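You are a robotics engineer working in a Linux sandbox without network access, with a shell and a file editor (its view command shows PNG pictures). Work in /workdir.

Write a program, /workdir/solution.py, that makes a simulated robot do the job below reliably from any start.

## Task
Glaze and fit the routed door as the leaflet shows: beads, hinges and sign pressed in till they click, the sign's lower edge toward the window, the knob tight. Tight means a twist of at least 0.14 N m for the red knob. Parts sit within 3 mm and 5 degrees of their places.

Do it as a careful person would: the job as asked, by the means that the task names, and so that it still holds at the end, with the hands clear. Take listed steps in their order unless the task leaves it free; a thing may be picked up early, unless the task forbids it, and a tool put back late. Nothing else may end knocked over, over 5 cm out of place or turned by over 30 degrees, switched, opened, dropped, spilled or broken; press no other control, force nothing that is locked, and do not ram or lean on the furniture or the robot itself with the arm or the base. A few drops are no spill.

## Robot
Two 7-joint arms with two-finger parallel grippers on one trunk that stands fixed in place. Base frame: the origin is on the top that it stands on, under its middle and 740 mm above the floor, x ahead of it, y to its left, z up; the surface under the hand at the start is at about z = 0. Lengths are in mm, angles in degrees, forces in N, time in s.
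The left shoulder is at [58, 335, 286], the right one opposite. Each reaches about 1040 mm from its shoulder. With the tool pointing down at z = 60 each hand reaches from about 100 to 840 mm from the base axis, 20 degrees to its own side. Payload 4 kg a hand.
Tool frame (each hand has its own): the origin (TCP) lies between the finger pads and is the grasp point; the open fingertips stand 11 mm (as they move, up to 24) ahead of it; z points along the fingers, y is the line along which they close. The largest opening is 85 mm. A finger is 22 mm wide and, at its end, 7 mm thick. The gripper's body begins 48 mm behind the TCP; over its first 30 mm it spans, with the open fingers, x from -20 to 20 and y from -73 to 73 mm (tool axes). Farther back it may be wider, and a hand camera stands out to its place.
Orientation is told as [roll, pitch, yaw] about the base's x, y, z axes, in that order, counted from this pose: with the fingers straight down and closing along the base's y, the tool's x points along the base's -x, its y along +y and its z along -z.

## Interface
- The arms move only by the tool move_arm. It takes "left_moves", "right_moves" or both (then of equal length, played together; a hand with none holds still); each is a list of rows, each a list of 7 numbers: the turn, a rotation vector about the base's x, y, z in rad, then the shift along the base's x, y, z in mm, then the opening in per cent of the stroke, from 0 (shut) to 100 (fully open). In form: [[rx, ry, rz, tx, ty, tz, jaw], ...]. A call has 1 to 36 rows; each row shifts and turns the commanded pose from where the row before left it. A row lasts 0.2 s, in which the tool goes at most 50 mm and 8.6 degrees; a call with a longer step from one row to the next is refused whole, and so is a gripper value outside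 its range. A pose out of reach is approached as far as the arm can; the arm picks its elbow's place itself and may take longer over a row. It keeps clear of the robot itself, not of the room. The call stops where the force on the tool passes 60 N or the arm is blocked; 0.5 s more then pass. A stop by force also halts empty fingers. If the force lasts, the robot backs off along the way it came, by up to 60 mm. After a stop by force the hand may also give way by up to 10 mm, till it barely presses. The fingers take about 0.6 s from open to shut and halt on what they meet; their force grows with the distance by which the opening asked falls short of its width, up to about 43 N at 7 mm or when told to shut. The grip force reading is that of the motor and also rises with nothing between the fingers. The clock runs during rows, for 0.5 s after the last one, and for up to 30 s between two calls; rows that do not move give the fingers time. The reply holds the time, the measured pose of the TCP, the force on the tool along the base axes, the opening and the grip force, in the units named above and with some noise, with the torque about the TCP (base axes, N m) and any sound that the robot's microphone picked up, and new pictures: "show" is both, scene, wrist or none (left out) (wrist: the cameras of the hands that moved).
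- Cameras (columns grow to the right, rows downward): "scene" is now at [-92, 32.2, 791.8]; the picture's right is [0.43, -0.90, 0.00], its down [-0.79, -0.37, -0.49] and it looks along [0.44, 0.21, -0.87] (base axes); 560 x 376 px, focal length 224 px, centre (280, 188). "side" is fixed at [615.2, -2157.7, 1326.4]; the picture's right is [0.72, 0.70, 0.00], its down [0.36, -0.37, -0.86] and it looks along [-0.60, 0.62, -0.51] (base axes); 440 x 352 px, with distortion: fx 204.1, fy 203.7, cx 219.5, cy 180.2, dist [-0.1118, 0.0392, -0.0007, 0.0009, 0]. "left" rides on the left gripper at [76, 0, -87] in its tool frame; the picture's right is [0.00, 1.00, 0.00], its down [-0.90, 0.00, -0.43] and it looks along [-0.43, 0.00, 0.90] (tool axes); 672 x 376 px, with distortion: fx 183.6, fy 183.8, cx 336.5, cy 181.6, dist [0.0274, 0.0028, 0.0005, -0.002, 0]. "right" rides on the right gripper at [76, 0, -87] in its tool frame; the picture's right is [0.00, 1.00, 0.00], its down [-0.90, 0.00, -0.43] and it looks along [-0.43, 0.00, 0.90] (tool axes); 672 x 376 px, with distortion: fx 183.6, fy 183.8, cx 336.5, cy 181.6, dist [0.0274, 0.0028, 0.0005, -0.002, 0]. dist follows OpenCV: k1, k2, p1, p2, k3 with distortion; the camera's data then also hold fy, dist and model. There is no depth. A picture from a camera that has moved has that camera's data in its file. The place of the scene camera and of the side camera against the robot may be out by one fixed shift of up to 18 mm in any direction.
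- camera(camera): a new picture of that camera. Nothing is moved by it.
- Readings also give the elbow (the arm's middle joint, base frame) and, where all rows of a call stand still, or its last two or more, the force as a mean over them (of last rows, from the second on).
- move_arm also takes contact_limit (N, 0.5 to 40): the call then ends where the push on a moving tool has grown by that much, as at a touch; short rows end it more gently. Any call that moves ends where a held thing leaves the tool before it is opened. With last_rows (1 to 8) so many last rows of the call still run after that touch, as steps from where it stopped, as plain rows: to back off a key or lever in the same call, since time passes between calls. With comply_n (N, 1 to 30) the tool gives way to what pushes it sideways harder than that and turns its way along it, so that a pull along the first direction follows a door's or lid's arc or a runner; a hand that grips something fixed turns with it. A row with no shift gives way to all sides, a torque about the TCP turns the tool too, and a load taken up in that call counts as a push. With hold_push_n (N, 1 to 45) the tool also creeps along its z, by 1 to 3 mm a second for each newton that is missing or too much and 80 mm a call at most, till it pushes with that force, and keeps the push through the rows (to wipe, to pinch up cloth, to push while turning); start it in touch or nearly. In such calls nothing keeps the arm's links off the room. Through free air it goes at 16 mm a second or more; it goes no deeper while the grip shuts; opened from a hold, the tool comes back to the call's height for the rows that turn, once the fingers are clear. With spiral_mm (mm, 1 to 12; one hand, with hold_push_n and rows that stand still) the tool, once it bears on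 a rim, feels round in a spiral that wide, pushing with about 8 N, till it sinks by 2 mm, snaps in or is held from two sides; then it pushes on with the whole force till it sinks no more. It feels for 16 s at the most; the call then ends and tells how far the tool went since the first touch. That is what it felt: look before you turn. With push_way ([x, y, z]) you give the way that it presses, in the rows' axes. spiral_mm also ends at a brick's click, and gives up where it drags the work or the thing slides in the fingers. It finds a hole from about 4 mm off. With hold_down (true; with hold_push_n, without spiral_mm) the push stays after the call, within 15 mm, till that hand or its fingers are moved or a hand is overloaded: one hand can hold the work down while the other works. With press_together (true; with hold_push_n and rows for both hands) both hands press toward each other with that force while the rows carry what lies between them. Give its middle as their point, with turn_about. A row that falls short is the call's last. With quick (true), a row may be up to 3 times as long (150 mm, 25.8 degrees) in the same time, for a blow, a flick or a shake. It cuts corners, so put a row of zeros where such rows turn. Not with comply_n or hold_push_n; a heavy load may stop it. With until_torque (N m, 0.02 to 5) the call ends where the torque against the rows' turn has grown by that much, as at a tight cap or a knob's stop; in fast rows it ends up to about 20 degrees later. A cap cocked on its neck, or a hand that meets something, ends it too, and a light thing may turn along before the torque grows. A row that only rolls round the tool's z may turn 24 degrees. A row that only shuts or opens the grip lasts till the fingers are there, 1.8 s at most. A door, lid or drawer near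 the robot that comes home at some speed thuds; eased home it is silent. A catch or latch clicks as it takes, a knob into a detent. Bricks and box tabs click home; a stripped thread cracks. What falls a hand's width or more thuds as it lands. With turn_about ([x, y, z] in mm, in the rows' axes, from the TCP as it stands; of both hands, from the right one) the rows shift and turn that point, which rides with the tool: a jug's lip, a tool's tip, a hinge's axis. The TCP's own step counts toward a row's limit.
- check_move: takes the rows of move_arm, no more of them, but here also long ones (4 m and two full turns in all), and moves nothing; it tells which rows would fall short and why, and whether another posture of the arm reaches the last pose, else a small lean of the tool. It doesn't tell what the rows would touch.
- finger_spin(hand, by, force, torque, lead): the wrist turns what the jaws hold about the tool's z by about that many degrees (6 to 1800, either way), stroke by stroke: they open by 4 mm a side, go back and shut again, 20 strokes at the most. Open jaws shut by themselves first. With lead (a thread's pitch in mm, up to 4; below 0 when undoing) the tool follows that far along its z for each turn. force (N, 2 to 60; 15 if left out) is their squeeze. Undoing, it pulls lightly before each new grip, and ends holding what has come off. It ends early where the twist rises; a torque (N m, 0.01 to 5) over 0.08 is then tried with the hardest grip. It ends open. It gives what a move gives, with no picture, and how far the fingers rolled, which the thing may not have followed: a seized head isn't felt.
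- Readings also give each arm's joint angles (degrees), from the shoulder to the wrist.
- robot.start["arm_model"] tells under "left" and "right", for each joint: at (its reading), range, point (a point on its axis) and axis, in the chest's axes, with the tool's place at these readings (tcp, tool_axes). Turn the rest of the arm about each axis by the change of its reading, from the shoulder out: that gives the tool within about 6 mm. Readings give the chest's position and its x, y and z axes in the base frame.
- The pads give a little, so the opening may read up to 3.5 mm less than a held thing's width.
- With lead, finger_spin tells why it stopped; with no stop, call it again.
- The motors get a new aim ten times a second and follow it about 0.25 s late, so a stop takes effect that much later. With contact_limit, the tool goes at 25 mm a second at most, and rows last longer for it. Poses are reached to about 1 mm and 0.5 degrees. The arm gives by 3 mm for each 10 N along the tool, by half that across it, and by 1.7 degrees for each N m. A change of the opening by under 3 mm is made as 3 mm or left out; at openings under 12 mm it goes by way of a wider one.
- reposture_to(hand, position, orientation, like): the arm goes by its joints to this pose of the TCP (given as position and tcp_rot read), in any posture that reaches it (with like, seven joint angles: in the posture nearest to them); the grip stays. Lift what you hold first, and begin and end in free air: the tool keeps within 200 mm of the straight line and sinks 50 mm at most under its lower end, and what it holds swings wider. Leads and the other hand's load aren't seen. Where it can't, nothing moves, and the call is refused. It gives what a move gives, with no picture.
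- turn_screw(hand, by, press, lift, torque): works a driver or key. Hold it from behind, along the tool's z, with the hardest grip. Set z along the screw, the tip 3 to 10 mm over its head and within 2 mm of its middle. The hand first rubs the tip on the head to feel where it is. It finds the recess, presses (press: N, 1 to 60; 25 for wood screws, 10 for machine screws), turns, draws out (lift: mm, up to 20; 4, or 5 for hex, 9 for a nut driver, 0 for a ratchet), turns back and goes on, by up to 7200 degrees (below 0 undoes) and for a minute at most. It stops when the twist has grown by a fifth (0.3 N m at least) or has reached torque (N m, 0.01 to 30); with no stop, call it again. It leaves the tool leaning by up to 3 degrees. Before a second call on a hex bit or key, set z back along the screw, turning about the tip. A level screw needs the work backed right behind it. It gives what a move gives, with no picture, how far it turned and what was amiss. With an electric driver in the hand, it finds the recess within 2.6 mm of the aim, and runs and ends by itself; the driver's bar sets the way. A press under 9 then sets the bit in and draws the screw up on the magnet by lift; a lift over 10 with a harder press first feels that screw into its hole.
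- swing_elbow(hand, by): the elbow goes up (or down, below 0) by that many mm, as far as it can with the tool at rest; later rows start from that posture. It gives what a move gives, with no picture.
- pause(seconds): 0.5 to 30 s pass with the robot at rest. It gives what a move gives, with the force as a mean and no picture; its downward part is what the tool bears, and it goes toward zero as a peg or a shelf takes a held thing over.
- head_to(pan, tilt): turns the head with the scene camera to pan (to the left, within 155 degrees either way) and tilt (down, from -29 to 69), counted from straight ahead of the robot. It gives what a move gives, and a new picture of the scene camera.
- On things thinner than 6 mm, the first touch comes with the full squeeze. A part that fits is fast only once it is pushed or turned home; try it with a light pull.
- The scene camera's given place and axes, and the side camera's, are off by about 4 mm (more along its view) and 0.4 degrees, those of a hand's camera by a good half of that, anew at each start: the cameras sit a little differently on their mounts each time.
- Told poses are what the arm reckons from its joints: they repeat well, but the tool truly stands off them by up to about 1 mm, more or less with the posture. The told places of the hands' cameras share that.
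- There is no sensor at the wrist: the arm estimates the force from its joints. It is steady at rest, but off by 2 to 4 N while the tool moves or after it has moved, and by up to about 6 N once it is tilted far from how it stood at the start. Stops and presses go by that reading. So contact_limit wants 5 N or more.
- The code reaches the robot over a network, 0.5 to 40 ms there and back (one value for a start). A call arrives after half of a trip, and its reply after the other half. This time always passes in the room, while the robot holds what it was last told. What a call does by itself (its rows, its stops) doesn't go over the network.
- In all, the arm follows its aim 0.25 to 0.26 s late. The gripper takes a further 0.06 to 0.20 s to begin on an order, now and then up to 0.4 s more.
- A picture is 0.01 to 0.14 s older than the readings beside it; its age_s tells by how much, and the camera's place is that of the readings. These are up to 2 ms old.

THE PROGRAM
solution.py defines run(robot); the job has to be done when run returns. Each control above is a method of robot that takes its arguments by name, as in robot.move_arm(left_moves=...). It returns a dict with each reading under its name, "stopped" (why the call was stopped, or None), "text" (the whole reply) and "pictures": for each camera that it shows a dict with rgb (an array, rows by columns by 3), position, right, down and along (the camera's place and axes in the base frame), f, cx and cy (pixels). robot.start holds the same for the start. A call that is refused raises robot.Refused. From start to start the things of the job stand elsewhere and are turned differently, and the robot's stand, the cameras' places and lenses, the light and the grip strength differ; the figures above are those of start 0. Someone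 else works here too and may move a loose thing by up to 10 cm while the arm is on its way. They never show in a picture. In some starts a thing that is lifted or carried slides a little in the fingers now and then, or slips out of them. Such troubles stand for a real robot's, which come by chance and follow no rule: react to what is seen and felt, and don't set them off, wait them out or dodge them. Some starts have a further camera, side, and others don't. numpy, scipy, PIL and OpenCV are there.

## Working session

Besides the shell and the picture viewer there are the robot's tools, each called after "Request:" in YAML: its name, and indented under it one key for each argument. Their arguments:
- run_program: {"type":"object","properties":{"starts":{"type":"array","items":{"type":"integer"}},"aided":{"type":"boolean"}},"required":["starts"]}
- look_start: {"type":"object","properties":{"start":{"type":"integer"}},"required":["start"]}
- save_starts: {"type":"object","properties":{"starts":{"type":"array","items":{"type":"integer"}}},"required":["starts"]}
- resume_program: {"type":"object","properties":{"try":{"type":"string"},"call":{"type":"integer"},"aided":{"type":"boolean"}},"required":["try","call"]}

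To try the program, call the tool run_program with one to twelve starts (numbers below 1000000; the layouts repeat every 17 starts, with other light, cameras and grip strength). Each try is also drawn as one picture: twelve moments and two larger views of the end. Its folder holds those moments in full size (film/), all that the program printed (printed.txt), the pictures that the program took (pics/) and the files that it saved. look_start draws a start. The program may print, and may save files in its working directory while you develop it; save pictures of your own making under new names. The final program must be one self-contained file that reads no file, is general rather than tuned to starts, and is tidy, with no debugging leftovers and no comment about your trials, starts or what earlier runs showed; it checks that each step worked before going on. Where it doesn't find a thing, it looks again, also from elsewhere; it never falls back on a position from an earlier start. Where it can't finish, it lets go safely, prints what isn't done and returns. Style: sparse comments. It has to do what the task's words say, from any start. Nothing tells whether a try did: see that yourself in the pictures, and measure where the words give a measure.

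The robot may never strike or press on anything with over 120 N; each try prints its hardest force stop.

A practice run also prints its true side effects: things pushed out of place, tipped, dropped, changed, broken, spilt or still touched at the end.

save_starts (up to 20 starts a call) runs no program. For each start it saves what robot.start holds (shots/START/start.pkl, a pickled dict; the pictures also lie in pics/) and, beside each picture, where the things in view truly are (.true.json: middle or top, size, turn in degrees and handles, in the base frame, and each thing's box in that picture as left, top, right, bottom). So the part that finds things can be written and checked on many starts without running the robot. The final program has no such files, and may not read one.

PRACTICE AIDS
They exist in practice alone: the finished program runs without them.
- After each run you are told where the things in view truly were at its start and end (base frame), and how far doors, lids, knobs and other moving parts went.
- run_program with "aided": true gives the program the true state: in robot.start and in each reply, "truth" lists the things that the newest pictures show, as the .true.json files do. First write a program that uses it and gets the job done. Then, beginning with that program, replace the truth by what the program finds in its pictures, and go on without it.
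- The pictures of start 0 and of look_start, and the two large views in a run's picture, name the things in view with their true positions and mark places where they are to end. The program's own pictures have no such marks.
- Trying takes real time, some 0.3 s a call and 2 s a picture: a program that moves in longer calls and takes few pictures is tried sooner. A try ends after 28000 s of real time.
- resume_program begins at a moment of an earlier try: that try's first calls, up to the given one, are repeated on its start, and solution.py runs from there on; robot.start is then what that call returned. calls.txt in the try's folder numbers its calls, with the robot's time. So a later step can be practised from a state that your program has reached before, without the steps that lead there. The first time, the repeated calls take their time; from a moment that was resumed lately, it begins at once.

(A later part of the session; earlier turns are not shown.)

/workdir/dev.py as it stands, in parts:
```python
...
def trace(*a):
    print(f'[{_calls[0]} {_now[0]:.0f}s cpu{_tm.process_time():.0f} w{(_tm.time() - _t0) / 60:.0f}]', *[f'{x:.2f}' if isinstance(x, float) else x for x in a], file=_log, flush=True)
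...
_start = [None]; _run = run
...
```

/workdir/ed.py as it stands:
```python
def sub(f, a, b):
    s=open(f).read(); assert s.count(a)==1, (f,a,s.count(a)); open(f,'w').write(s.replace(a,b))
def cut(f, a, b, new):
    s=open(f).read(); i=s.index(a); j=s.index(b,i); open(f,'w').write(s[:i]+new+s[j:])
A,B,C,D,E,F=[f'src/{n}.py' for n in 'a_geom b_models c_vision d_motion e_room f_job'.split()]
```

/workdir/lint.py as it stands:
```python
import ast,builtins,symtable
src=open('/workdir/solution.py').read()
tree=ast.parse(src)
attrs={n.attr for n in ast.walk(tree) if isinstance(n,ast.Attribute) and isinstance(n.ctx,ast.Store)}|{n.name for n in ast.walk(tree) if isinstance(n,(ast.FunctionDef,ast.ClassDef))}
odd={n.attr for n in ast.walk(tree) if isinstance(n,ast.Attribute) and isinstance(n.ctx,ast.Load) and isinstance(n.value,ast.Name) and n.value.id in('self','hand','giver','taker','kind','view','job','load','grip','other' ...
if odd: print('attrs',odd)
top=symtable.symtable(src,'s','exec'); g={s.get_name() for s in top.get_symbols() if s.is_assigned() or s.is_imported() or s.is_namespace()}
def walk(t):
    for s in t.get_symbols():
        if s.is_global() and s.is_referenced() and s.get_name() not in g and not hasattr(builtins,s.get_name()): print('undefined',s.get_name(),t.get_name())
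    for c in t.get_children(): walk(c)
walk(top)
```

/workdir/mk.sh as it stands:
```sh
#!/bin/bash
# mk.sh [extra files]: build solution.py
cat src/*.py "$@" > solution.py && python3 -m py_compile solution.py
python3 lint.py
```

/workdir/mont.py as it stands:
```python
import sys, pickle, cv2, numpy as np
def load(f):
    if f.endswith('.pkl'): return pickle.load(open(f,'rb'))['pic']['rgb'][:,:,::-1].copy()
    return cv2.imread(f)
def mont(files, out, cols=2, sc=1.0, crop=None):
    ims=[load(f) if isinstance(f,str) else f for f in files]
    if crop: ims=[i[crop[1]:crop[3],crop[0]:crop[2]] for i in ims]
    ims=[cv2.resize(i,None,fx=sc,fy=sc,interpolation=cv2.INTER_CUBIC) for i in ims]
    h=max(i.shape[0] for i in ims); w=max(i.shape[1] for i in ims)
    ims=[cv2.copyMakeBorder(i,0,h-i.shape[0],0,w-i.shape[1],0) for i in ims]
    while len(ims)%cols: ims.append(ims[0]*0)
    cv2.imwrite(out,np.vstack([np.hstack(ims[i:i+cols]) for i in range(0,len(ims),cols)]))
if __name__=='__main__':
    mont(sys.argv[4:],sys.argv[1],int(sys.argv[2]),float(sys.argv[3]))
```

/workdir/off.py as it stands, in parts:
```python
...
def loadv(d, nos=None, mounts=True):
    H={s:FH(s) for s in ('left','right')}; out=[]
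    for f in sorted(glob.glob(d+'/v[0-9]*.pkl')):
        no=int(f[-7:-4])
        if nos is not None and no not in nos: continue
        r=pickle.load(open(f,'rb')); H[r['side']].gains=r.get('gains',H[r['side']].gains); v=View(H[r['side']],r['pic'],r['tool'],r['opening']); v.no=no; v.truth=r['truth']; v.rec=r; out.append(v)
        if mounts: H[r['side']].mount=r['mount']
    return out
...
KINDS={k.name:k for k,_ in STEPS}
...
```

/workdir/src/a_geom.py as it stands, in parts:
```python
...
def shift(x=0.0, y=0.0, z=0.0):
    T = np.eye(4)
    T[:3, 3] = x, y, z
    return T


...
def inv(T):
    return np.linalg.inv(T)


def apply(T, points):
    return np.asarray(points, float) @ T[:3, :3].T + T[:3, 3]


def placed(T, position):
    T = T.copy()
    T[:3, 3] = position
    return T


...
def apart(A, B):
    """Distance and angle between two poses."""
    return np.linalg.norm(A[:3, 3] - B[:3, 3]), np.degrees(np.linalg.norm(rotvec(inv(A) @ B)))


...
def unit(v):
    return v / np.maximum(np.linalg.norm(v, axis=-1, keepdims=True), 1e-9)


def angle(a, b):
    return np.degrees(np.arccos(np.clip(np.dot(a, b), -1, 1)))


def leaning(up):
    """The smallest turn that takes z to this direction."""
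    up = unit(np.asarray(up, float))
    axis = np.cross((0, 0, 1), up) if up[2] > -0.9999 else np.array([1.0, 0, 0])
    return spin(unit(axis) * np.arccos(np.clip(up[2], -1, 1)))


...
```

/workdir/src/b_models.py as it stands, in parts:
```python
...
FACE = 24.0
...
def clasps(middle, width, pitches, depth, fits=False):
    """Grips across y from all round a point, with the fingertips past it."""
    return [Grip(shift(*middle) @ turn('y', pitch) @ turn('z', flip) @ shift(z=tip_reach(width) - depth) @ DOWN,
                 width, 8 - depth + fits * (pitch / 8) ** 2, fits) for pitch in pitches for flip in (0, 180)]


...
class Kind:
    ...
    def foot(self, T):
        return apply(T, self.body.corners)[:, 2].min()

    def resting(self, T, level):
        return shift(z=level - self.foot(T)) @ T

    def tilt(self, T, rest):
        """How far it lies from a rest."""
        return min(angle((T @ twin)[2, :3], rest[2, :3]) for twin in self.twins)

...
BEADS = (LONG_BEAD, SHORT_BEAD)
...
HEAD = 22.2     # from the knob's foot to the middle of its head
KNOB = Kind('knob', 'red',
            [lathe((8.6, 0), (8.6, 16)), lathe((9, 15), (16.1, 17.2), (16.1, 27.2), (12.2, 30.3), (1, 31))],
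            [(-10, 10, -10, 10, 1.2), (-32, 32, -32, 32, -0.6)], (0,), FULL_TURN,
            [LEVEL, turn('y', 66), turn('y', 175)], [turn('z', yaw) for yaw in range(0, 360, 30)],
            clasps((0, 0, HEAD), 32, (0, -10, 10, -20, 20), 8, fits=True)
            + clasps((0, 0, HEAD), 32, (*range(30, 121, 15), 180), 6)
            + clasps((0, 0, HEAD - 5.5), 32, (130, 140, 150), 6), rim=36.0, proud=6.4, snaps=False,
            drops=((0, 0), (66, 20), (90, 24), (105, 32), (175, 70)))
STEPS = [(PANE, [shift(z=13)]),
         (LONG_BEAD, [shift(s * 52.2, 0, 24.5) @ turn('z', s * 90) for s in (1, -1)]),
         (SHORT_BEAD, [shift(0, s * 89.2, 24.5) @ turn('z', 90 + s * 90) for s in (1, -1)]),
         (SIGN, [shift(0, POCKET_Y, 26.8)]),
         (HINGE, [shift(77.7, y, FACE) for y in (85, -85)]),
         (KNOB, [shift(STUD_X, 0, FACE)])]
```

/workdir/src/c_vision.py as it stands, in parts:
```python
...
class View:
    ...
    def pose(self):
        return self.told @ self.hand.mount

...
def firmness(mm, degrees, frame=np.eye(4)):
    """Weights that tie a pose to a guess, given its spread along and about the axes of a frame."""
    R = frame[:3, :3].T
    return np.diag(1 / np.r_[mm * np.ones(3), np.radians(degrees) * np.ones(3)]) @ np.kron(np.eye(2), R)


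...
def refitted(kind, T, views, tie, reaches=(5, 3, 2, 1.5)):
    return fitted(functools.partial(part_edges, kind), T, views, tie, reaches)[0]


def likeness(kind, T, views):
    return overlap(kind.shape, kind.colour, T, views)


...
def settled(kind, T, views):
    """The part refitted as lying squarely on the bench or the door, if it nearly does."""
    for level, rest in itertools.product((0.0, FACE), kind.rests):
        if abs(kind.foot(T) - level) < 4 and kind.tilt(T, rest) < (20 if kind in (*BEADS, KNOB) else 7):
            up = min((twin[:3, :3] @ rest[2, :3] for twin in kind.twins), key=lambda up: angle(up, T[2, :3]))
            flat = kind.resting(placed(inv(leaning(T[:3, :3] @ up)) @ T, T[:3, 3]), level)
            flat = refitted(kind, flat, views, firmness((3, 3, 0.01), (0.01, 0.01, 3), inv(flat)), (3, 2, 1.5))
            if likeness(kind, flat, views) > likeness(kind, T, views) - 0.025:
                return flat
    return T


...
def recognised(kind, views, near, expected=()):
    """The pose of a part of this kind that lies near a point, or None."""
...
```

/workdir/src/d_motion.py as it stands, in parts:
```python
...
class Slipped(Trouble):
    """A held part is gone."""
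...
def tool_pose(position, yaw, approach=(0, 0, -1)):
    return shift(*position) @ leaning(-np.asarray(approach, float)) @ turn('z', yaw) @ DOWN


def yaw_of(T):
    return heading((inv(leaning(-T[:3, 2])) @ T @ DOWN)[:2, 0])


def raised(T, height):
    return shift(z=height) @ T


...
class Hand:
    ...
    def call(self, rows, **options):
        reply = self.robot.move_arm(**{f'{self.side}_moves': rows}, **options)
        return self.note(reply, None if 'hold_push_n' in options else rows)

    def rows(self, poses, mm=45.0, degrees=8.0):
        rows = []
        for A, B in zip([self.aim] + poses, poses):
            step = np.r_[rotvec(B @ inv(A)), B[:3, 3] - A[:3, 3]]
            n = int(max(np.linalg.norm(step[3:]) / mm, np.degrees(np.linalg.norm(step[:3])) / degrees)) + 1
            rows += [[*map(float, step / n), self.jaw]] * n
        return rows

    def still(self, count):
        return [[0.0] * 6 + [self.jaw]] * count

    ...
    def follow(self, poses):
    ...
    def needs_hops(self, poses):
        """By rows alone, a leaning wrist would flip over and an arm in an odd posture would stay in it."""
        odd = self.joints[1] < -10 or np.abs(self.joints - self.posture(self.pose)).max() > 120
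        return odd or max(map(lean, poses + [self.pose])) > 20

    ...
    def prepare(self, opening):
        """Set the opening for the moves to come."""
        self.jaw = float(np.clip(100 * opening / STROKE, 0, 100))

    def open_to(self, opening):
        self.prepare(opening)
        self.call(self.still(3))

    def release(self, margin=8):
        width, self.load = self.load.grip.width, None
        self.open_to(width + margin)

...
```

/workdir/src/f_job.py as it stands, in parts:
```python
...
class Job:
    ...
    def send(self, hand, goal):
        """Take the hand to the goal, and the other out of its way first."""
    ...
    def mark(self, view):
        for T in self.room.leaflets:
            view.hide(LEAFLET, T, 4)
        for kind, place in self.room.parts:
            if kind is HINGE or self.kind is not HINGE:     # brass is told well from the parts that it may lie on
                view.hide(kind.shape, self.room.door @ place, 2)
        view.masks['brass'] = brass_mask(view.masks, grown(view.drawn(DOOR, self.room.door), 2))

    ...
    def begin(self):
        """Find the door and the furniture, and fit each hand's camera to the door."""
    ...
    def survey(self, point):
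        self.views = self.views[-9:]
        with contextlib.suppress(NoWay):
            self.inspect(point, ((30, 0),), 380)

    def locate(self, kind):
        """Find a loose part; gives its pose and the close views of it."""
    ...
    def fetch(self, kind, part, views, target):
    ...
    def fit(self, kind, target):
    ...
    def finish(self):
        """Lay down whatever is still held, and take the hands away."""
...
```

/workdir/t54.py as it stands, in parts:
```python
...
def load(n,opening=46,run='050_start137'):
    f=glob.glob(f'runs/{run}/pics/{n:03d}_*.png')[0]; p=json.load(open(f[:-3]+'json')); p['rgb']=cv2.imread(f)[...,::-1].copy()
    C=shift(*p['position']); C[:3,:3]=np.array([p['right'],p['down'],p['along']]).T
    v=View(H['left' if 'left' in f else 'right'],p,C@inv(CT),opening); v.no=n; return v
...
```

View /workdir/v/a.png

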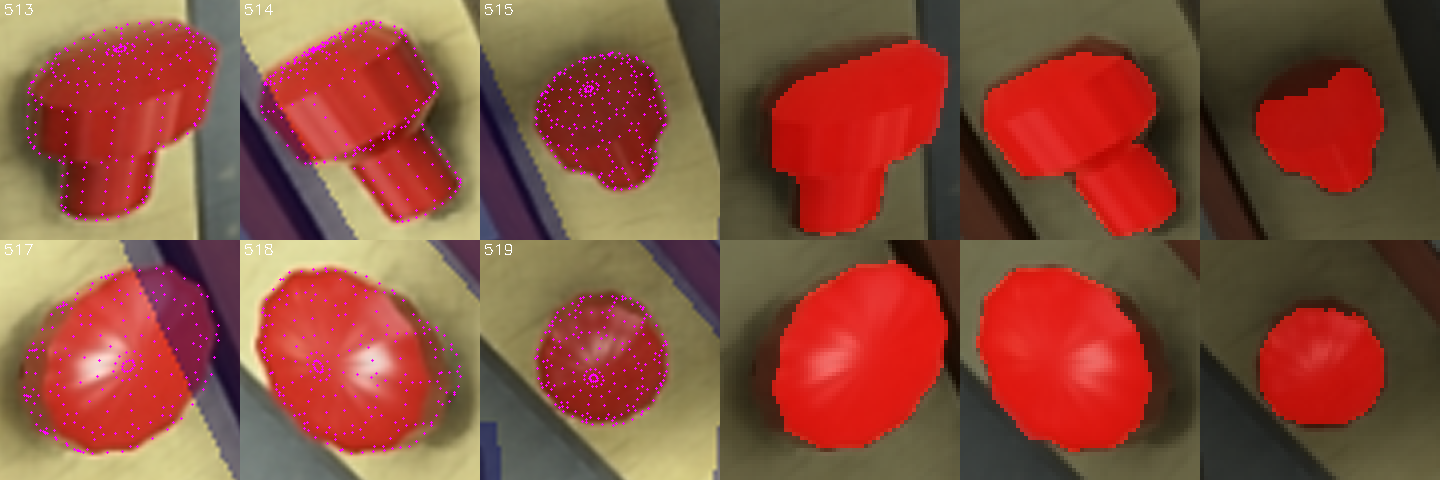

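```bash
cd /workdir && cat > t59.py <<'EOF'
from off import *
import re
todo=[(k,t) for k,ts in STEPS for t in ts]
new_settled=settled
def old_settled(kind, T, views):
    for level, rest in itertools.product((0.0, FACE), kind.rests):
        if abs(kind.foot(T) - level) < 4 and kind.tilt(T, rest) < (20 if kind in BEADS else 7):
            up = min((twin[:3, :3] @ rest[2, :3] for twin in kind.twins), key=lambda up: angle(up, T[2, :3]))
            flat = kind.resting(placed(inv(leaning(T[:3, :3] @ up)) @ T, T[:3, 3]), level)
            flat = refitted(kind, flat, views, firmness((3, 3, 0.01), (0.01, 0.01, 3), inv(flat)), (3, 2, 1.5))
            if likeness(kind, flat, views) > likeness(kind, T, views) - 0.025:
                return flat
    return T
import off
def both(kind,T,views):
    a,b=old_settled(kind,T,views),new_settled(kind,T,views)
    d=np.linalg.norm(apply(a,kind.middle)-apply(b,kind.middle)); t=apart(a,b)[1]
    cnt[0]+=1
    if d>.3 or t>1: print(cur[0],kind.name,'diff',round(d,2),round(t,1),'like',round(likeness(kind,a,views),3),round(likeness(kind,b,views),3),'snapped',a is not T,b is not T)
    return b
off.settled=both; cnt=[0]; cur=['']
for f in sorted(glob.glob('runs/039_*/trace.txt')+glob.glob('runs/041_*/trace.txt')+glob.glob('runs/052_*/trace.txt')):
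    for l in open(f):
        m=re.search(r'found (knob|hinge|pane) \[(.*?)\] \[(.*?)\] like (\S+) \[(.*?)\]',l)
        if m:
            kind=KINDS[m[1]]; p=np.array(m[2].split(),float); nos=[int(x) for x in m[5].split(',')]
            vs=loadv(f[:-10],nos); cur[0]=f[5:-10]+str(nos)
            job=types.SimpleNamespace(room=types.SimpleNamespace(leaflets=[],parts=todo[:{'knob':8,'hinge':6,'pane':0}[m[1]]],door=vs[0].rec['door']),kind=kind)
            for v in vs: Job.mark(job,v)
            recognised(kind,vs,np.r_[p[:2],12])
print(cnt)
EOF
python3 - <<'EOF'
from ed import *
sub(C,'''            flat = kind.resting(placed(inv(leaning(T[:3, :3] @ up)) @ T, T[:3, 3]), level)
''','''            middle = shift(*apply(T, kind.middle))
            flat = kind.resting(middle @ inv(leaning(T[:3, :3] @ up)) @ inv(middle) @ T, level)
''')
sub(B,"clasps((0, 0, HEAD - 5.5), 32, (130, 140, 150), 6)","clasps((-3, 0, HEAD - 5.5), 32, (130, 140, 150), 6)")
EOF
time python3 t59.py
```

```text
039_start79[60, 61, 62] knob diff 0.74 8.0 like 0.968 0.964 snapped False True
039_start84[58, 59, 60] hinge diff 1.62 1.4 like 0.915 0.939 snapped True False
041_start2015[61, 62, 63] knob diff 3.31 16.0 like 0.87 0.85 snapped False True
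052_start137[513, 514, 515] knob diff 0.75 10.8 like 0.838 0.832 snapped False True
[113]
real	2m41.857s
user	2m37.224s
sys	0m4.329s
```

```bash
cd /workdir && cat > body.py <<'EOF'
def run(robot):
    _start[0] = robot.start
    job = Job(robot); job.begin()
    target = STEPS[-1][1][0]; job.kind = KNOB
    part, views = job.locate(KNOB)
    hand = job.fetch(KNOB, part, views, target)
    rng = np.random.default_rng(int(abs(job.room.door[0, 3]) * 100))
    for _ in range(40):
        p = part[:3, 3] + (job.room.door[:3, 3] - part[:3, 3]) * rng.uniform(0.1, 0.6) + (0, 0, 110)
        a = rng.uniform(0, 6.28)
        try:
            job.send(hand, tool_pose(p, yaw_of(hand.pose), unit(np.array([.3 * np.cos(a), .3 * np.sin(a), -1])))); break
        except NoWay: pass
        except Slipped: break
    job.lead = hand.pose; lead = hand.pose
    if hand.load: hand.release(20)
    trace('DROPPED', hand.pose[:3, 3])
    job.views = []; job.survey(lead[:3, 3] * (1, 1, 0))
    def secure(self, kind, target):
        trace('ON STUD'); return True
    Job.secure = secure
    try: job.fit(KNOB, target)
    except Trouble as t: print('FAILED', t)
    trace('END')
EOF
./mk.sh dev.py body.py
```

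```text
(no output)
```

Request:
run_program:
  starts: [138,139,140,141,142,143,145,146,148,150,152,154]

```text
start 138: the program ran to its end; ended at 311 s after 198 calls; force stops 0; side effects: none; picture: runs/053_start138/film.png
truly, at the start (base frame, mm): window pane middle [300.0, 463.0, 22.0], turned 3.0 degrees; long glazing bead middle [395.0, 0.0, 9.0], turned -4.0 degrees; long glazing bead middle [390.0, -36.0, 9.0], turned 0.0 degrees; short glazing bead middle [214.0, -143.0, 6.0], turned -158.0 degrees; short glazing bead middle [460.0, -171.0, 6.0], turned 106.0 degrees; first aid sign middle [359.0, -150.0, 6.0], turned 168.0 degrees; knock-in hinge middle [349.0, 628.0, 20.0], turned -128.0 degrees; knock-in hinge middle [436.0, 465.0, 13.0], turned 81.0 degrees; hinge block middle [386.0, 584.0, 8.0], turned -86.0 degrees; pane rest middle [300.0, 463.0, 7.0], turned 3.0 degrees; routed door frame middle [350.0, 210.0, 21.0], turned -90.0 degrees; end board middle [360.0, -266.0, 46.0], turned -90.0 degrees; leaflet middle [630.0, 178.0, 133.0], turned -91.0 degrees; end board middle [360.0, -310.0, 46.0], turned -90.0 degrees
truly, at the end (base frame, mm): window pane middle [300.0, 463.0, 22.0], turned 3.0 degrees; long glazing bead middle [400.0, -2.0, 9.0], turned -3.0 degrees; long glazing bead middle [390.0, -36.0, 9.0], turned 0.0 degrees; short glazing bead middle [214.0, -143.0, 6.0], turned -158.0 degrees; short glazing bead middle [460.0, -171.0, 6.0], turned 106.0 degrees; first aid sign middle [359.0, -150.0, 6.0], turned 168.0 degrees; knock-in hinge middle [349.0, 628.0, 20.0], turned -128.0 degrees; knock-in hinge middle [436.0, 465.0, 13.0], turned 81.0 degrees; red knob middle [270.0, 211.0, 46.0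], turned -154.0 degrees; routed door frame middle [350.0, 211.0, 21.0], turned -90.0 degrees; pane rest middle [300.0, 463.0, 7.0], turned 3.0 degrees; hinge block middle [386.0, 584.0, 8.0], turned -86.0 degrees; leaflet middle [630.0, 178.0, 133.0], turned -91.0 degrees

start 139: the program ran to its end; ended at 232 s after 150 calls; force stops 0; side effects: none; picture: runs/053_start139/film.png
truly, at the start (base frame, mm): window pane middle [173.0, 585.0, 16.0], turned -66.0 degrees; long glazing bead middle [364.0, 99.0, 9.0], turned -6.0 degrees; long glazing bead middle [356.0, 1.0, 9.0], turned 10.0 degrees; short glazing bead middle [279.0, -77.0, 6.0], turned 121.0 degrees; short glazing bead middle [488.0, 8.0, 6.0], turned -2.0 degrees; first aid sign middle [208.0, 92.0, 6.0], turned -172.0 degrees; knock-in hinge middle [280.0, 751.0, 13.0], turned -143.0 degrees; knock-in hinge middle [565.0, 658.0, 13.0], turned 20.0 degrees; red knob middle [193.0, -42.0, 16.0], turned 118.0 degrees; hinge block middle [390.0, 700.0, 8.0], turned -90.0 degrees; pane rest middle [294.0, 575.0, 7.0], turned 22.0 degrees; leaflet middle [604.0, 321.0, 133.0], turned -90.0 degrees; end board middle [360.0, -166.0, 46.0], turned -90.0 degrees; end board middle [360.0, -210.0, 46.0], turned -90.0 degrees; routed door frame middle [350.0, 310.0, 21.0], turned -90.0 degrees; grooved shelf middle [360.0, -254.0, 42.0], turned -90.0 degrees
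truly, at the end (base frame, mm): window pane middle [173.0, 585.0, 16.0], turned -66.0 degrees; long glazing bead middle [363.0, 86.0, 6.0], turned -4.0 degrees; long glazing bead middle [356.0, 1.0, 9.0], turned 10.0 degrees; short glazing bead middle [279.0, -77.0, 6.0], turned 121.0 degrees; short glazing bead middle [488.0, 8.0, 6.0], turned -2.0 degrees; first aid sign middle [208.0, 92.0, 6.0], turned -172.0 degrees; knock-in hinge middle [280.0, 751.0, 13.0], turned -143.0 degrees; red knob middle [271.0, 310.0, 46.0], turned 176.0 degrees; routed door frame middle [351.0, 310.0, 21.0], turned -90.0 degrees; pane rest middle [294.0, 575.0, 7.0], turned 22.0 degrees; leaflet middle [604.0, 321.0, 133.0], turned -90.0 degrees; hinge block middle [390.0, 700.0, 8.0], turned -90.0 degrees

start 140: the program ran to its end; ended at 174 s after 116 calls; force stops 0; side effects: none; picture: runs/053_start140/film.png
truly, at the start (base frame, mm): window pane middle [284.0, 412.0, 22.0], turned -11.0 degrees; long glazing bead middle [304.0, -60.0, 9.0], turned -1.0 degrees; long glazing bead middle [307.0, -111.0, 9.0], turned -1.0 degrees; short glazing bead middle [139.0, -201.0, 6.0], turned -17.0 degrees; short glazing bead middle [310.0, -220.0, 6.0], turned -129.0 degrees; first aid sign middle [131.0, 246.0, 6.0], turned 179.0 degrees; knock-in hinge middle [554.0, 431.0, 13.0], turned -104.0 degrees; knock-in hinge middle [537.0, 572.0, 13.0], turned 66.0 degrees; red knob middle [105.0, 72.0, 16.0], turned -103.0 degrees; leaflet middle [564.0, 61.0, 133.0], turned -87.0 degrees; routed door frame middle [300.0, 160.0, 21.0], turned -90.0 degrees; hinge block middle [340.0, 550.0, 8.0], turned -90.0 degrees; pane rest middle [284.0, 412.0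, 7.0], turned -11.0 degrees; end board middle [310.0, -316.0, 46.0], turned -90.0 degrees; end board middle [310.0, -360.0, 46.0], turned -90.0 degrees
truly, at the end (base frame, mm): window pane middle [284.0, 412.0, 22.0], turned -11.0 degrees; long glazing bead middle [304.0, -60.0, 9.0], turned -1.0 degrees; long glazing bead middle [307.0, -111.0, 9.0], turned -1.0 degrees; short glazing bead middle [139.0, -201.0, 6.0], turned -17.0 degrees; short glazing bead middle [310.0, -220.0, 6.0], turned -129.0 degrees; first aid sign middle [131.0, 246.0, 6.0], turned 179.0 degrees; knock-in hinge middle [554.0, 431.0, 13.0], turned -104.0 degrees; knock-in hinge middle [537.0, 572.0, 13.0], turned 66.0 degrees; red knob middle [219.0, 160.0, 46.0], turned -60.0 degrees; routed door frame middle [299.0, 160.0, 21.0], turned -90.0 degrees; pane rest middle [284.0, 412.0, 7.0], turned -11.0 degrees; plain side middle [310.0, -536.0, 41.0], turned 180.0 degrees; hinge side middle [310.0, -485.0, 47.0], turned 180.0 degrees; guard rail middle [150.0, -635.0, 6.0], turned 0.0 degrees; guard rail middle [195.0, -730.0, 6.0], turned 0.0 degrees; grooved shelf middle [310.0, -448.0, 42.0], turned -90.0 degrees

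start 141: the program ran to its end; ended at 232 s after 152 calls; force stops 0; side effects: none; picture: runs/053_start141/film.png
truly, at the start (base frame, mm): window pane middle [250.0, 552.0, 21.0], turned -172.0 degrees; long glazing bead middle [178.0, 350.0, 6.0], turned -97.0 degrees; long glazing bead middle [124.0, 86.0, 6.0], turned -79.0 degrees; short glazing bead middle [308.0, 14.0, 6.0], turned -6.0 degrees; short glazing bead middle [419.0, -56.0, 6.0], turned 83.0 degrees; first aid sign middle [423.0, 73.0, 6.0], turned 112.0 degrees; knock-in hinge middle [214.0, 736.0, 13.0], turned 154.0 degrees; knock-in hinge middle [487.0, 592.0, 13.0], turned 88.0 degrees; red knob middle [230.0, -18.0, 16.0], turned 158.0 degrees; pane rest middle [316.0, 576.0, 7.0], turned 6.0 degrees; hinge block middle [390.0, 700.0, 8.0], turned -90.0 degrees; leaflet middle [613.0, 290.0, 133.0], turned -86.0 degrees; end board middle [360.0, -166.0, 46.0], turned -90.0 degrees; routed door frame middle [350.0, 310.0, 21.0], turned -90.0 degrees; end board middle [360.0, -210.0, 46.0], turned -90.0 degrees
truly, at the end (base frame, mm): window pane middle [250.0, 552.0, 21.0], turned -172.0 degrees; long glazing bead middle [178.0, 350.0, 6.0], turned -97.0 degrees; long glazing bead middle [124.0, 86.0, 6.0], turned -79.0 degrees; short glazing bead middle [236.0, -25.0, 6.0], turned -7.0 degrees; short glazing bead middle [419.0, -56.0, 6.0], turned 83.0 degrees; first aid sign middle [423.0, 73.0, 6.0], turned 112.0 degrees; knock-in hinge middle [214.0, 736.0, 13.0], turned 154.0 degrees; knock-in hinge middle [487.0, 592.0, 13.0], turned 88.0 degrees; red knob middle [270.0, 310.0, 46.0], turned 65.0 degrees; routed door frame middle [350.0, 310.0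, 21.0], turned -90.0 degrees; pane rest middle [316.0, 576.0, 7.0], turned 6.0 degrees; leaflet middle [613.0, 290.0, 133.0], turned -86.0 degrees; hinge block middle [390.0, 700.0, 8.0], turned -90.0 degrees

start 142: the program ran to its end; ended at 202 s after 124 calls; force stops 0; side effects: none; picture: runs/053_start142/film.png
truly, at the start (base frame, mm): window pane middle [193.0, 440.0, 18.0], turned 177.0 degrees; long glazing bead middle [371.0, 20.0, 9.0], turned -1.0 degrees; long glazing bead middle [360.0, -34.0, 9.0], turned -8.0 degrees; short glazing bead middle [377.0, -126.0, 6.0], turned -158.0 degrees; short glazing bead middle [599.0, -99.0, 6.0], turned -102.0 degrees; first aid sign middle [191.0, 0.0, 6.0], turned -46.0 degrees; knock-in hinge middle [423.0, 427.0, 13.0], turned 177.0 degrees; knock-in hinge middle [502.0, 472.0, 13.0], turned 127.0 degrees; red knob middle [281.0, -163.0, 16.0], turned -101.0 degrees; routed door frame middle [350.0, 210.0, 21.0], turned -90.0 degrees; leaflet middle [613.0, 161.0, 133.0], turned -93.0 degrees; end board middle [360.0, -266.0, 46.0], turned -90.0 degrees; pane rest middle [284.0, 473.0, 7.0], turned 5.0 degrees; end board middle [360.0, -310.0, 46.0], turned -90.0 degrees; hinge block middle [390.0, 600.0, 8.0], turned -90.0 degrees; grooved shelf middle [360.0, -354.0, 42.0], turned -90.0 degrees
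truly, at the end (base frame, mm): window pane middle [193.0, 440.0, 18.0], turned 177.0 degrees; long glazing bead middle [371.0, 20.0, 9.0], turned -1.0 degrees; long glazing bead middle [360.0, -34.0, 9.0], turned -8.0 degrees; short glazing bead middle [377.0, -126.0, 6.0], turned -158.0 degrees; short glazing bead middle [599.0, -99.0, 6.0], turned -102.0 degrees; first aid sign middle [191.0, 0.0, 6.0], turned -46.0 degrees; knock-in hinge middle [423.0, 427.0, 13.0], turned 177.0 degrees; knock-in hinge middle [502.0, 472.0, 13.0], turned 127.0 degrees; red knob middle [271.0, 210.0, 46.0], turned 108.0 degrees; routed door frame middle [351.0, 210.0, 21.0], turned -90.0 degrees; pane rest middle [284.0, 473.0, 7.0], turned 5.0 degrees; hinge block middle [390.0, 600.0, 8.0], turned -90.0 degrees; leaflet middle [613.0, 161.0, 133.0], turned -93.0 degrees

start 143: the program ran to its end; ended at 200 s after 139 calls; force stops 0; side effects: none; picture: runs/053_start143/film.png
truly, at the start (base frame, mm): window pane middle [231.0, 429.0, 17.0], turned 4.0 degrees; long glazing bead middle [236.0, -53.0, 6.0], turned -9.0 degrees; long glazing bead middle [463.0, -97.0, 6.0], turned 177.0 degrees; short glazing bead middle [477.0, -247.0, 6.0], turned 114.0 degrees; short glazing bead middle [168.0, -233.0, 6.0], turned -126.0 degrees; first aid sign middle [322.0, -188.0, 6.0], turned -32.0 degrees; knock-in hinge middle [571.0, 506.0, 13.0], turned 111.0 degrees; red knob middle [95.0, -155.0, 16.0], turned 129.0 degrees; leaflet middle [537.0, 195.0, 133.0], turned -90.0 degrees; pane rest middle [352.0, 426.0, 7.0], turned 7.0 degrees; routed door frame middle [300.0, 160.0, 21.0], turned -90.0 degrees; end board middle [310.0, -316.0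, 46.0], turned -90.0 degrees; hinge block middle [254.0, 564.0, 8.0], turned -90.0 degrees; end board middle [310.0, -360.0, 46.0], turned -90.0 degrees
truly, at the end (base frame, mm): window pane middle [231.0, 429.0, 17.0], turned 4.0 degrees; long glazing bead middle [236.0, -53.0, 6.0], turned -9.0 degrees; long glazing bead middle [463.0, -97.0, 6.0], turned 177.0 degrees; short glazing bead middle [168.0, -233.0, 6.0], turned -126.0 degrees; first aid sign middle [322.0, -188.0, 6.0], turned -32.0 degrees; knock-in hinge middle [571.0, 506.0, 13.0], turned 111.0 degrees; knock-in hinge middle [164.0, 577.0, 17.0], turned 12.0 degrees; red knob middle [221.0, 160.0, 46.0], turned 55.0 degrees; routed door frame middle [301.0, 160.0, 21.0], turned -90.0 degrees; hinge block middle [254.0, 564.0, 8.0], turned -90.0 degrees; pane rest middle [352.0, 426.0, 7.0], turned 7.0 degrees; leaflet middle [537.0, 195.0, 133.0], turned -90.0 degrees

start 145: the program ran to its end; ended at 259 s after 163 calls; force stops 0; side effects: none; picture: runs/053_start145/film.png
truly, at the start (base frame, mm): window pane middle [277.0, 408.0, 22.0], turned -170.0 degrees; long glazing bead middle [307.0, -44.0, 9.0], turned -5.0 degrees; long glazing bead middle [330.0, -100.0, 9.0], turned 0.0 degrees; short glazing bead middle [341.0, -182.0, 6.0], turned -137.0 degrees; short glazing bead middle [160.0, -125.0, 6.0], turned 68.0 degrees; knock-in hinge middle [154.0, 597.0, 13.0], turned -130.0 degrees; knock-in hinge middle [456.0, 569.0, 13.0], turned -164.0 degrees; red knob middle [423.0, -145.0, 16.0], turned 139.0 degrees; leaflet middle [555.0, 111.0, 133.0], turned -87.0 degrees; routed door frame middle [300.0, 160.0, 21.0], turned -90.0 degrees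; hinge block middle [340.0, 550.0, 8.0], turned -90.0 degrees; pane rest middle [301.0, 433.0, 7.0], turned 21.0 degrees
truly, at the end (base frame, mm): window pane middle [277.0, 408.0, 22.0], turned -170.0 degrees; long glazing bead middle [307.0, -44.0, 9.0], turned -5.0 degrees; long glazing bead middle [330.0, -100.0, 9.0], turned 0.0 degrees; short glazing bead middle [341.0, -182.0, 6.0], turned -137.0 degrees; short glazing bead middle [160.0, -125.0, 6.0], turned 68.0 degrees; first aid sign middle [67.0, -108.0, 6.0], turned -11.0 degrees; knock-in hinge middle [154.0, 597.0, 13.0], turned -130.0 degrees; knock-in hinge middle [456.0, 569.0, 13.0], turned -164.0 degrees; red knob middle [221.0, 160.0, 46.0], turned 27.0 degrees; routed door frame middle [301.0, 160.0, 21.0], turned -90.0 degrees; hinge block middle [340.0, 550.0, 8.0], turned -90.0 degrees; pane rest middle [301.0, 433.0, 7.0], turned 21.0 degrees; leaflet middle [555.0, 111.0, 133.0], turned -87.0 degrees

start 146: the program ran to its end; ended at 175 s after 113 calls; force stops 0; side effects: none; picture: runs/053_start146/film.png
truly, at the start (base frame, mm): window pane middle [343.0, 481.0, 22.0], turned -2.0 degrees; long glazing bead middle [286.0, 29.0, 6.0], turned -176.0 degrees; long glazing bead middle [177.0, 287.0, 6.0], turned 80.0 degrees; short glazing bead middle [475.0, -188.0, 6.0], turned 82.0 degrees; short glazing bead middle [421.0, -64.0, 6.0], turned -41.0 degrees; first aid sign middle [275.0, -65.0, 6.0], turned -150.0 degrees; knock-in hinge middle [339.0, 594.0, 13.0], turned 11.0 degrees; knock-in hinge middle [536.0, 638.0, 19.0], turned 94.0 degrees; red knob middle [168.0, -143.0, 16.0], turned 33.0 degrees; routed door frame middle [350.0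, 210.0, 21.0], turned -90.0 degrees; pane rest middle [343.0, 481.0, 7.0], turned -2.0 degrees; leaflet middle [616.0, 256.0, 133.0], turned -86.0 degrees; hinge block middle [455.0, 635.0, 8.0], turned -79.0 degrees; end board middle [360.0, -266.0, 46.0], turned -90.0 degrees
truly, at the end (base frame, mm): window pane middle [343.0, 481.0, 22.0], turned -2.0 degrees; long glazing bead middle [286.0, 28.0, 6.0], turned -175.0 degrees; long glazing bead middle [177.0, 287.0, 6.0], turned 80.0 degrees; short glazing bead middle [475.0, -188.0, 6.0], turned 82.0 degrees; short glazing bead middle [421.0, -64.0, 6.0], turned -41.0 degrees; first aid sign middle [275.0, -65.0, 6.0], turned -150.0 degrees; knock-in hinge middle [339.0, 594.0, 13.0], turned 11.0 degrees; red knob middle [270.0, 211.0, 46.0], turned 0.0 degrees; routed door frame middle [350.0, 211.0, 21.0], turned -90.0 degrees; pane rest middle [343.0, 481.0, 7.0], turned -2.0 degrees; leaflet middle [616.0, 256.0, 133.0], turned -86.0 degrees; hinge block middle [455.0, 635.0, 8.0], turned -79.0 degrees

start 148: the program ran to its end; ended at 214 s after 133 calls; force stops 0; side effects: none; picture: runs/053_start148/film.png
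truly, at the start (base frame, mm): window pane middle [161.0, 697.0, 20.0], turned -68.0 degrees; long glazing bead middle [215.0, -6.0, 6.0], turned 177.0 degrees; long glazing bead middle [55.0, -140.0, 6.0], turned 87.0 degrees; short glazing bead middle [387.0, -46.0, 9.0], turned -82.0 degrees; short glazing bead middle [355.0, -91.0, 6.0], turned -83.0 degrees; first aid sign middle [389.0, -173.0, 6.0], turned 144.0 degrees; knock-in hinge middle [421.0, 501.0, 13.0], turned 35.0 degrees; knock-in hinge middle [404.0, 577.0, 13.0], turned 129.0 degrees; red knob middle [107.0, -92.0, 16.0], turned -82.0 degrees; leaflet middle [511.0, 213.0, 133.0], turned -90.0 degrees; pane rest middle [255.0, 475.0, 7.0], turned 0.0 degrees; routed door frame middle [250.0, 210.0, 21.0], turned -90.0 degrees; end board middle [260.0, -266.0, 46.0], turned -90.0 degrees; hinge block middle [207.0, 643.0, 8.0], turned -82.0 degrees; end board middle [260.0, -310.0, 46.0], turned -90.0 degrees
truly, at the end (base frame, mm): window pane middle [161.0, 697.0, 20.0], turned -68.0 degrees; long glazing bead middle [214.0, -15.0, 6.0], turned -178.0 degrees; long glazing bead middle [55.0, -140.0, 6.0], turned 87.0 degrees; short glazing bead middle [387.0, -46.0, 9.0], turned -82.0 degrees; short glazing bead middle [355.0, -91.0, 6.0], turned -83.0 degrees; first aid sign middle [389.0, -173.0, 6.0], turned 144.0 degrees; knock-in hinge middle [421.0, 501.0, 13.0], turned 35.0 degrees; knock-in hinge middle [404.0, 577.0, 13.0], turned 129.0 degrees; red knob middle [170.0, 210.0, 46.0], turned 162.0 degrees; routed door frame middle [250.0, 210.0, 21.0], turned -90.0 degrees; pane rest middle [255.0, 475.0, 7.0], turned 0.0 degrees; hinge block middle [207.0, 643.0, 8.0], turned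 -82.0 degrees; leaflet middle [511.0, 213.0, 133.0], turned -90.0 degrees

start 150: the program ran to its end; ended at 232 s after 143 calls; force stops 0; side effects: none; picture: runs/053_start150/film.png
truly, at the start (base frame, mm): window pane middle [512.0, 569.0, 21.0], turned 177.0 degrees; long glazing bead middle [295.0, 131.0, 6.0], turned -177.0 degrees; long glazing bead middle [340.0, 45.0, 6.0], turned -177.0 degrees; short glazing bead middle [397.0, -33.0, 6.0], turned -113.0 degrees; short glazing bead middle [165.0, -82.0, 6.0], turned 114.0 degrees; first aid sign middle [78.0, 114.0, 6.0], turned 135.0 degrees; knock-in hinge middle [181.0, 402.0, 13.0], turned -86.0 degrees; knock-in hinge middle [307.0, 827.0, 13.0], turned 81.0 degrees; red knob middle [238.0, -18.0, 16.0], turned -86.0 degrees; pane rest middle [447.0, 551.0, 7.0], turned -2.0 degrees; hinge block middle [390.0, 700.0, 8.0], turned -90.0 degrees; end board middle [360.0, -166.0, 46.0], turned -90.0 degrees; leaflet middle [603.0, 225.0, 133.0], turned -87.0 degrees; end board middle [360.0, -210.0, 46.0], turned -90.0 degrees; routed door frame middle [350.0, 310.0, 21.0], turned -90.0 degrees; grooved shelf middle [360.0, -254.0, 42.0], turned -90.0 degrees
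truly, at the end (base frame, mm): window pane middle [512.0, 569.0, 21.0], turned 177.0 degrees; long glazing bead middle [295.0, 130.0, 6.0], turned -178.0 degrees; long glazing bead middle [340.0, 45.0, 6.0], turned -177.0 degrees; short glazing bead middle [397.0, -33.0, 6.0], turned -113.0 degrees; short glazing bead middle [165.0, -82.0, 6.0], turned 114.0 degrees; first aid sign middle [78.0, 114.0, 6.0], turned 135.0 degrees; knock-in hinge middle [181.0, 402.0, 13.0], turned -86.0 degrees; red knob middle [270.0, 309.0, 46.0], turned -174.0 degrees; routed door frame middle [350.0, 309.0, 21.0], turned -90.0 degrees; pane rest middle [447.0, 551.0, 7.0], turned -2.0 degrees; guard rail middle [200.0, -675.0, 6.0], turned 0.0 degrees; guard rail middle [245.0, -580.0, 6.0], turned 0.0 degrees; leaflet middle [603.0, 225.0, 133.0], turned -87.0 degrees; guard rail middle [200.0, -485.0, 6.0], turned 0.0 degrees; door rest middle [360.0, -845.0, 9.0], turned 0.0 degrees; plain side middle [360.0, -386.0, 41.0], turned 180.0 degrees

start 152: the program ran to its end; ended at 270 s after 166 calls; force stops 0; side effects: none; picture: runs/053_start152/film.png
truly, at the start (base frame, mm): window pane middle [210.0, 442.0, 22.0], turned -90.0 degrees; long glazing bead middle [175.0, -109.0, 6.0], turned 76.0 degrees; long glazing bead middle [373.0, -103.0, 6.0], turned -175.0 degrees; short glazing bead middle [377.0, -214.0, 6.0], turned 69.0 degrees; short glazing bead middle [285.0, -199.0, 6.0], turned 164.0 degrees; knock-in hinge middle [508.0, 573.0, 13.0], turned 49.0 degrees; knock-in hinge middle [413.0, 592.0, 13.0], turned 106.0 degrees; red knob middle [549.0, -244.0, 16.0], turned -67.0 degrees; leaflet middle [560.0, 155.0, 133.0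], turned -85.0 degrees; routed door frame middle [300.0, 160.0, 21.0], turned -90.0 degrees; end board middle [310.0, -316.0, 46.0], turned -90.0 degrees; end board middle [310.0, -360.0, 46.0], turned -90.0 degrees; pane rest middle [230.0, 420.0, 7.0], turned -1.0 degrees; hinge block middle [268.0, 545.0, 8.0], turned -91.0 degrees
truly, at the end (base frame, mm): window pane middle [210.0, 442.0, 22.0], turned -90.0 degrees; long glazing bead middle [175.0, -109.0, 6.0], turned 76.0 degrees; long glazing bead middle [374.0, -102.0, 6.0], turned -175.0 degrees; short glazing bead middle [377.0, -214.0, 6.0], turned 69.0 degrees; short glazing bead middle [285.0, -199.0, 6.0], turned 164.0 degrees; first aid sign middle [99.0, 55.0, 6.0], turned 24.0 degrees; knock-in hinge middle [508.0, 573.0, 13.0], turned 49.0 degrees; knock-in hinge middle [413.0, 592.0, 13.0], turned 106.0 degrees; red knob middle [221.0, 160.0, 46.0], turned 79.0 degrees; routed door frame middle [301.0, 160.0, 21.0], turned -90.0 degrees; hinge block middle [268.0, 545.0, 8.0], turned -91.0 degrees; pane rest middle [230.0, 420.0, 7.0], turned -1.0 degrees; leaflet middle [560.0, 155.0, 133.0], turned -85.0 degrees

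start 154: the program ran to its end; ended at 314 s after 195 calls; force stops 0; side effects: none; picture: runs/053_start154/film.png
truly, at the start (base frame, mm): window pane middle [115.0, 583.0, 22.0], turned 6.0 degrees; long glazing bead middle [246.0, 120.0, 9.0], turned 2.0 degrees; long glazing bead middle [289.0, 61.0, 9.0], turned -2.0 degrees; short glazing bead middle [470.0, 0.0, 6.0], turned -171.0 degrees; short glazing bead middle [245.0, -38.0, 6.0], turned -59.0 degrees; knock-in hinge middle [298.0, 547.0, 13.0], turned -106.0 degrees; knock-in hinge middle [376.0, 580.0, 13.0], turned 125.0 degrees; red knob middle [375.0, -137.0, 16.0], turned 95.0 degrees; leaflet middle [529.0, -580.0, 133.0], turned -90.0 degrees; hinge side middle [260.0, -335.0, 47.0], turned 180.0 degrees; grooved shelf middle [260.0, -298.0, 42.0], turned -90.0 degrees; plain side middle [260.0, -386.0, 41.0], turned 180.0 degrees; grooved shelf middle [260.0, -254.0, 42.0], turned -90.0 degrees; end board middle [260.0, -210.0, 46.0], turned -90.0 degrees; board stand middle [260.0, -276.0, 15.0], turned -90.0 degrees; leaflet middle [501.0, 288.0, 133.0], turned -90.0 degrees
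truly, at the end (base frame, mm): window pane middle [115.0, 583.0, 22.0], turned 6.0 degrees; long glazing bead middle [246.0, 120.0, 9.0], turned 2.0 degrees; long glazing bead middle [289.0, 61.0, 9.0], turned -2.0 degrees; first aid sign middle [112.0, 52.0, 6.0], turned -109.0 degrees; knock-in hinge middle [298.0, 547.0, 13.0], turned -106.0 degrees; knock-in hinge middle [376.0, 580.0, 13.0], turned 125.0 degrees; red knob middle [171.0, 310.0, 46.0], turned -65.0 degrees; routed door frame middle [251.0, 310.0, 21.0], turned -90.0 degrees; pane rest middle [138.0, 574.0, 7.0], turned 0.0 degrees; hinge block middle [290.0, 700.0, 8.0], turned -90.0 degrees; leaflet middle [501.0, 288.0, 133.0], turned -90.0 degrees
```

```bash
cd /workdir && for d in runs/053_*; do echo "== $d"; sed -n '/DROPPED/,$p' $d/trace.txt | grep -E "found|pick|set down|TROUBLE|STUD|refused|drag|  at " | sed -E 's/^\[[^]]*\] //' | cut -c1-100; done
```

```text
== runs/053_start138
found knob [281.87   1.85  31.25] [-150.19   94.08    6.56] like 0.96 [16, 17, 18] 
pick right cost 81.72 lean 45.72 at 10.23 fits False 46
set down (2, 0) 40.00
found knob [321.84  84.06  31.86] [ 0.25 66.   -0.38] like 0.86 [20, 21, 22] 
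pick left cost 51.11 lean 36.00 at 8.63 fits False 46
set down (0, 60) 30.00
found knob [348.9   87.36  24.  ] [  0.    -0.   158.64] like 0.87 [24, 25, 26] 
pick right cost 1.07 lean 0.00 at 0.00 fits True 46
  at [-0.01  0.15 -5.88  0.   -0.1   0.19] stopped in row 9 (right hand): the force
ON STUD
== runs/053_start139
found knob [304.08 102.04   7.86] [-26.79  69.61  89.31] like 0.93 [16, 17, 18] 
pick right cost 52.74 lean 21.00 at 12.21 fits False 46
set down (0, 150) 45.00
found knob [351.24 185.9   24.  ] [-0.   0.  -0.7] like 0.86 [20, 21, 22] 
pick right cost 1.35 lean 0.00 at 0.00 fits True 46
  at [-0.27  0.1  -5.99 -0.1  -0.1   0.01] stopped in row 9 (right hand): the force
ON STUD
== runs/053_start140
found knob [145.2   15.36   7.86] [ 33.59  68.75 -97.73] like 0.95 [16, 17, 18] 
pick left cost 15.61 lean 46.00 at 5.22 fits True 46
  at [ 2.5   0.14 -5.47 -0.02 -0.1  -0.23] stopped in row 9 (left hand): the force 
ON STUD
== runs/053_start141
found knob [326.85  94.18   7.86] [-84.99 -42.34 145.93] like 0.94 [16, 17, 18] 
pick left cost 47.27 lean 46.00 at -5.22 fits True 46
TROUBLE a finger met something beside the knob
found knob [326.63  93.89   7.86] [  87.29   17.33 -134.41] like 0.94 [20, 21, 22] 
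pick right cost 59.63 lean 46.00 at -5.22 fits True 46
  at [ 2.85 -0.32 -7.77 -0.16  0.1   0.17] stopped in row 8 (right hand): the force
ON STUD
== runs/053_start142
found knob [282.78 -85.07   7.86] [-73.99  10.92  90.25] like 0.94 [16, 17, 18] 
pick right cost 38.55 lean 46.00 at -5.22 fits True 39
  at [ 0.85 -0.61 -5.81  0.36 -0.1  -0.17] stopped in row 8 (right hand): the force
ON STUD
== runs/053_start143
found knob [ 168.43 -116.88    7.86] [-38.52  67.88 103.63] like 0.94 [16, 17, 18] 
pick right cost 51.70 lean 36.00 at 8.63 fits False 46
set down (0, 120) 30.01
found knob [300.66  37.29  24.  ] [  0.    -0.   -16.85] like 0.88 [20, 21, 22] 
pick right cost 0.03 lean 0.00 at 0.00 fits True 46
  at [-0.65  0.27 -6.09  0.1  -0.   -0.17] stopped in row 9 (right hand): the force
ON STUD
== runs/053_start145
found knob [397.34 -23.61  31.25] [126.06 121.65  -2.11] like 0.89 [16, 17, 18] 
pick right cost 90.22 lean 34.41 at 5.63 fits False 46
set down (3, 0) 44.99
found knob [299.47  37.38  31.86] [  83.16  -20.16 -126.42] like 0.83 [20, 21, 22] 
pick right cost 50.21 lean 36.00 at 8.63 fits False 46
set down (0, 120) 30.01
found knob [300.75  37.74  24.  ] [ 0.    0.   27.02] like 0.86 [24, 25, 26] 
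pick right cost 0.04 lean 0.00 at 0.00 fits True 46
  at [ 0.15 -0.03 -6.03  0.1  -0.1   0.15] stopped in row 9 (right hand): the force
ON STUD
== runs/053_start146
found knob [239.91  31.23  11.71] [-24.94  26.61  96.22] like 0.93 [16, 17, 18] 
pick right cost 7.55 lean 27.33 at -2.65 fits True 46
  at [  2.07  -0.76 -10.96   0.19   0.1    0.05] stopped in row 8 (right hand): the force
  at [-0.97 -1.47 -4.7   0.09  0.7   1.13] 
ON STUD
== runs/053_start148
found knob [194.47  45.1    7.86] [ 46.42  54.09 -71.48] like 0.92 [16, 17, 18] 
pick right cost 63.20 lean 9.00 at 16.68 fits False 46
set down (1, 120) 8.98
found knob [239.72 103.99  31.86] [ 67.74 -39.13 104.31] like 0.85 [20, 21, 22] 
pick right cost 13.52 lean 46.00 at 5.22 fits True 46
  at [ 2.11  0.16 -5.46 -0.    0.2   0.28] stopped in row 9 (right hand): the force
ON STUD
== runs/053_start150
found knob [376.11 138.23  18.9 ] [  75.58  -47.45 -124.8 ] like 0.89 [16, 17, 18] 
pick left cost 97.81 lean 12.64 at 16.68 fits False 46
set down (1, 90) 8.98
found knob [346.69 167.75  31.86] [-44.87 -54.91 -69.1 ] like 0.89 [20, 21, 22] 
pick left cost 21.63 lean 46.00 at 5.22 fits True 46
  at [ 1.9  -0.13 -5.3  -0.09 -0.1  -0.02] stopped in row 8 (left hand): the force 
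ON STUD
== runs/053_start152
found knob [419.96 -59.65  16.92] [ 118.13   22.13 -117.58] like 0.95 [16, 17, 18] 
pick left cost 90.06 lean 45.67 at 12.21 fits False 46
TROUBLE a finger met something beside the knob
found knob [419.7  -59.27  16.11] [ 114.09   13.39 -112.72] like 0.92 [20, 21, 22] 
pick right cost 94.48 lean 15.96 at 16.68 fits False 46
set down (1, 120) 8.98
found knob [310.38  21.51  31.86] [-67.5   39.35 103.94] like 0.83 [24, 25, 26] 
pick right cost 18.26 lean 46.00 at -5.22 fits True 46
  at [-2.15  0.28 -5.85 -0.1  -0.1   0.01] stopped in row 10 (right hand): the forc
ON STUD
== runs/053_start154
found knob [ 405.87 -102.29   33.34] [176.12  36.93  -1.19] like 0.97 [16, 17, 18] 
pick right cost 81.36 lean 49.53 at 10.23 fits False 46
set down (2, 0) 40.00
found knob [232.18 175.91  41.27] [-7.62 90.46 -9.04] like 0.86 [20, 21, 22] 
pick right cost 63.58 lean 18.85 at 16.68 fits False 46
set down (1, 90) 8.98
found knob [250.31 169.25  31.86] [-38.07  67.97 103.1 ] like 0.86 [24, 25, 26] 
pick right cost 52.84 lean 21.00 at 12.21 fits False 46
set down (0, 150) 44.99
found knob [251.4  187.88  24.  ] [ -0.    -0.   -36.59] like 0.87 [28, 29, 30] 
pick right cost 2.13 lean 10.00 at -2.65 fits True 46
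  at [-1.89  0.27 -6.37 -0.23  0.1  -0.15] stopped in row 9 (right hand): the force
ON STUD
```

```bash
cd /workdir && rm -rf old/src_053 && cp -r src old/src_053 && cat > body_drop.py <<'EOF'
_due = [0]; _rng = [None]
_journey = Hand.journey
def _journey2(self, poses):
    if not (self.load and _due[0]): return _journey(self, poses)
    _due[0] -= 1
    k = 1 if self.needs_hops(poses) or len(poses) < 4 else int(_rng[0].integers(1, len(poses) - 2))
    _journey(self, poses[:k]) if k > 1 else self.follow(poses[:1])
    slip = Slipped(self); load, self.load = self.load, None
    self.prepare(load.grip.width + 10)
    self.call((self.still(2) + self.rows(poses[k:k + 1]) if not self.needs_hops(poses) and k < len(poses) - 1 else []) + self.still(3))
    self.follow([raised(self.aim, 30)]); self.open_to(0)
    trace('DROPPED', load.kind.name, slip.place[:3, 3], k, len(poses))
    raise slip
Hand.journey = _journey2
def run(robot):
    _start[0] = robot.start
    job = Job(robot); job.begin()
    _rng[0] = np.random.default_rng(int(abs(job.room.door[0, 3]) * 100))
    todo = [(kind, target) for kind, targets in STEPS for target in targets]
    for n in WHICH:
        _due[0] = 1
        try: job.fit(*todo[n])
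        except Trouble as t:
            print('FAILED', todo[n][0].name, t); _due[0] = 0; job.finish()
    trace('END')
EOF
echo "WHICH = (0, 5, 6)" > body.py; ./mk.sh dev.py body_drop.py body.py
```

```text
(no output)
```

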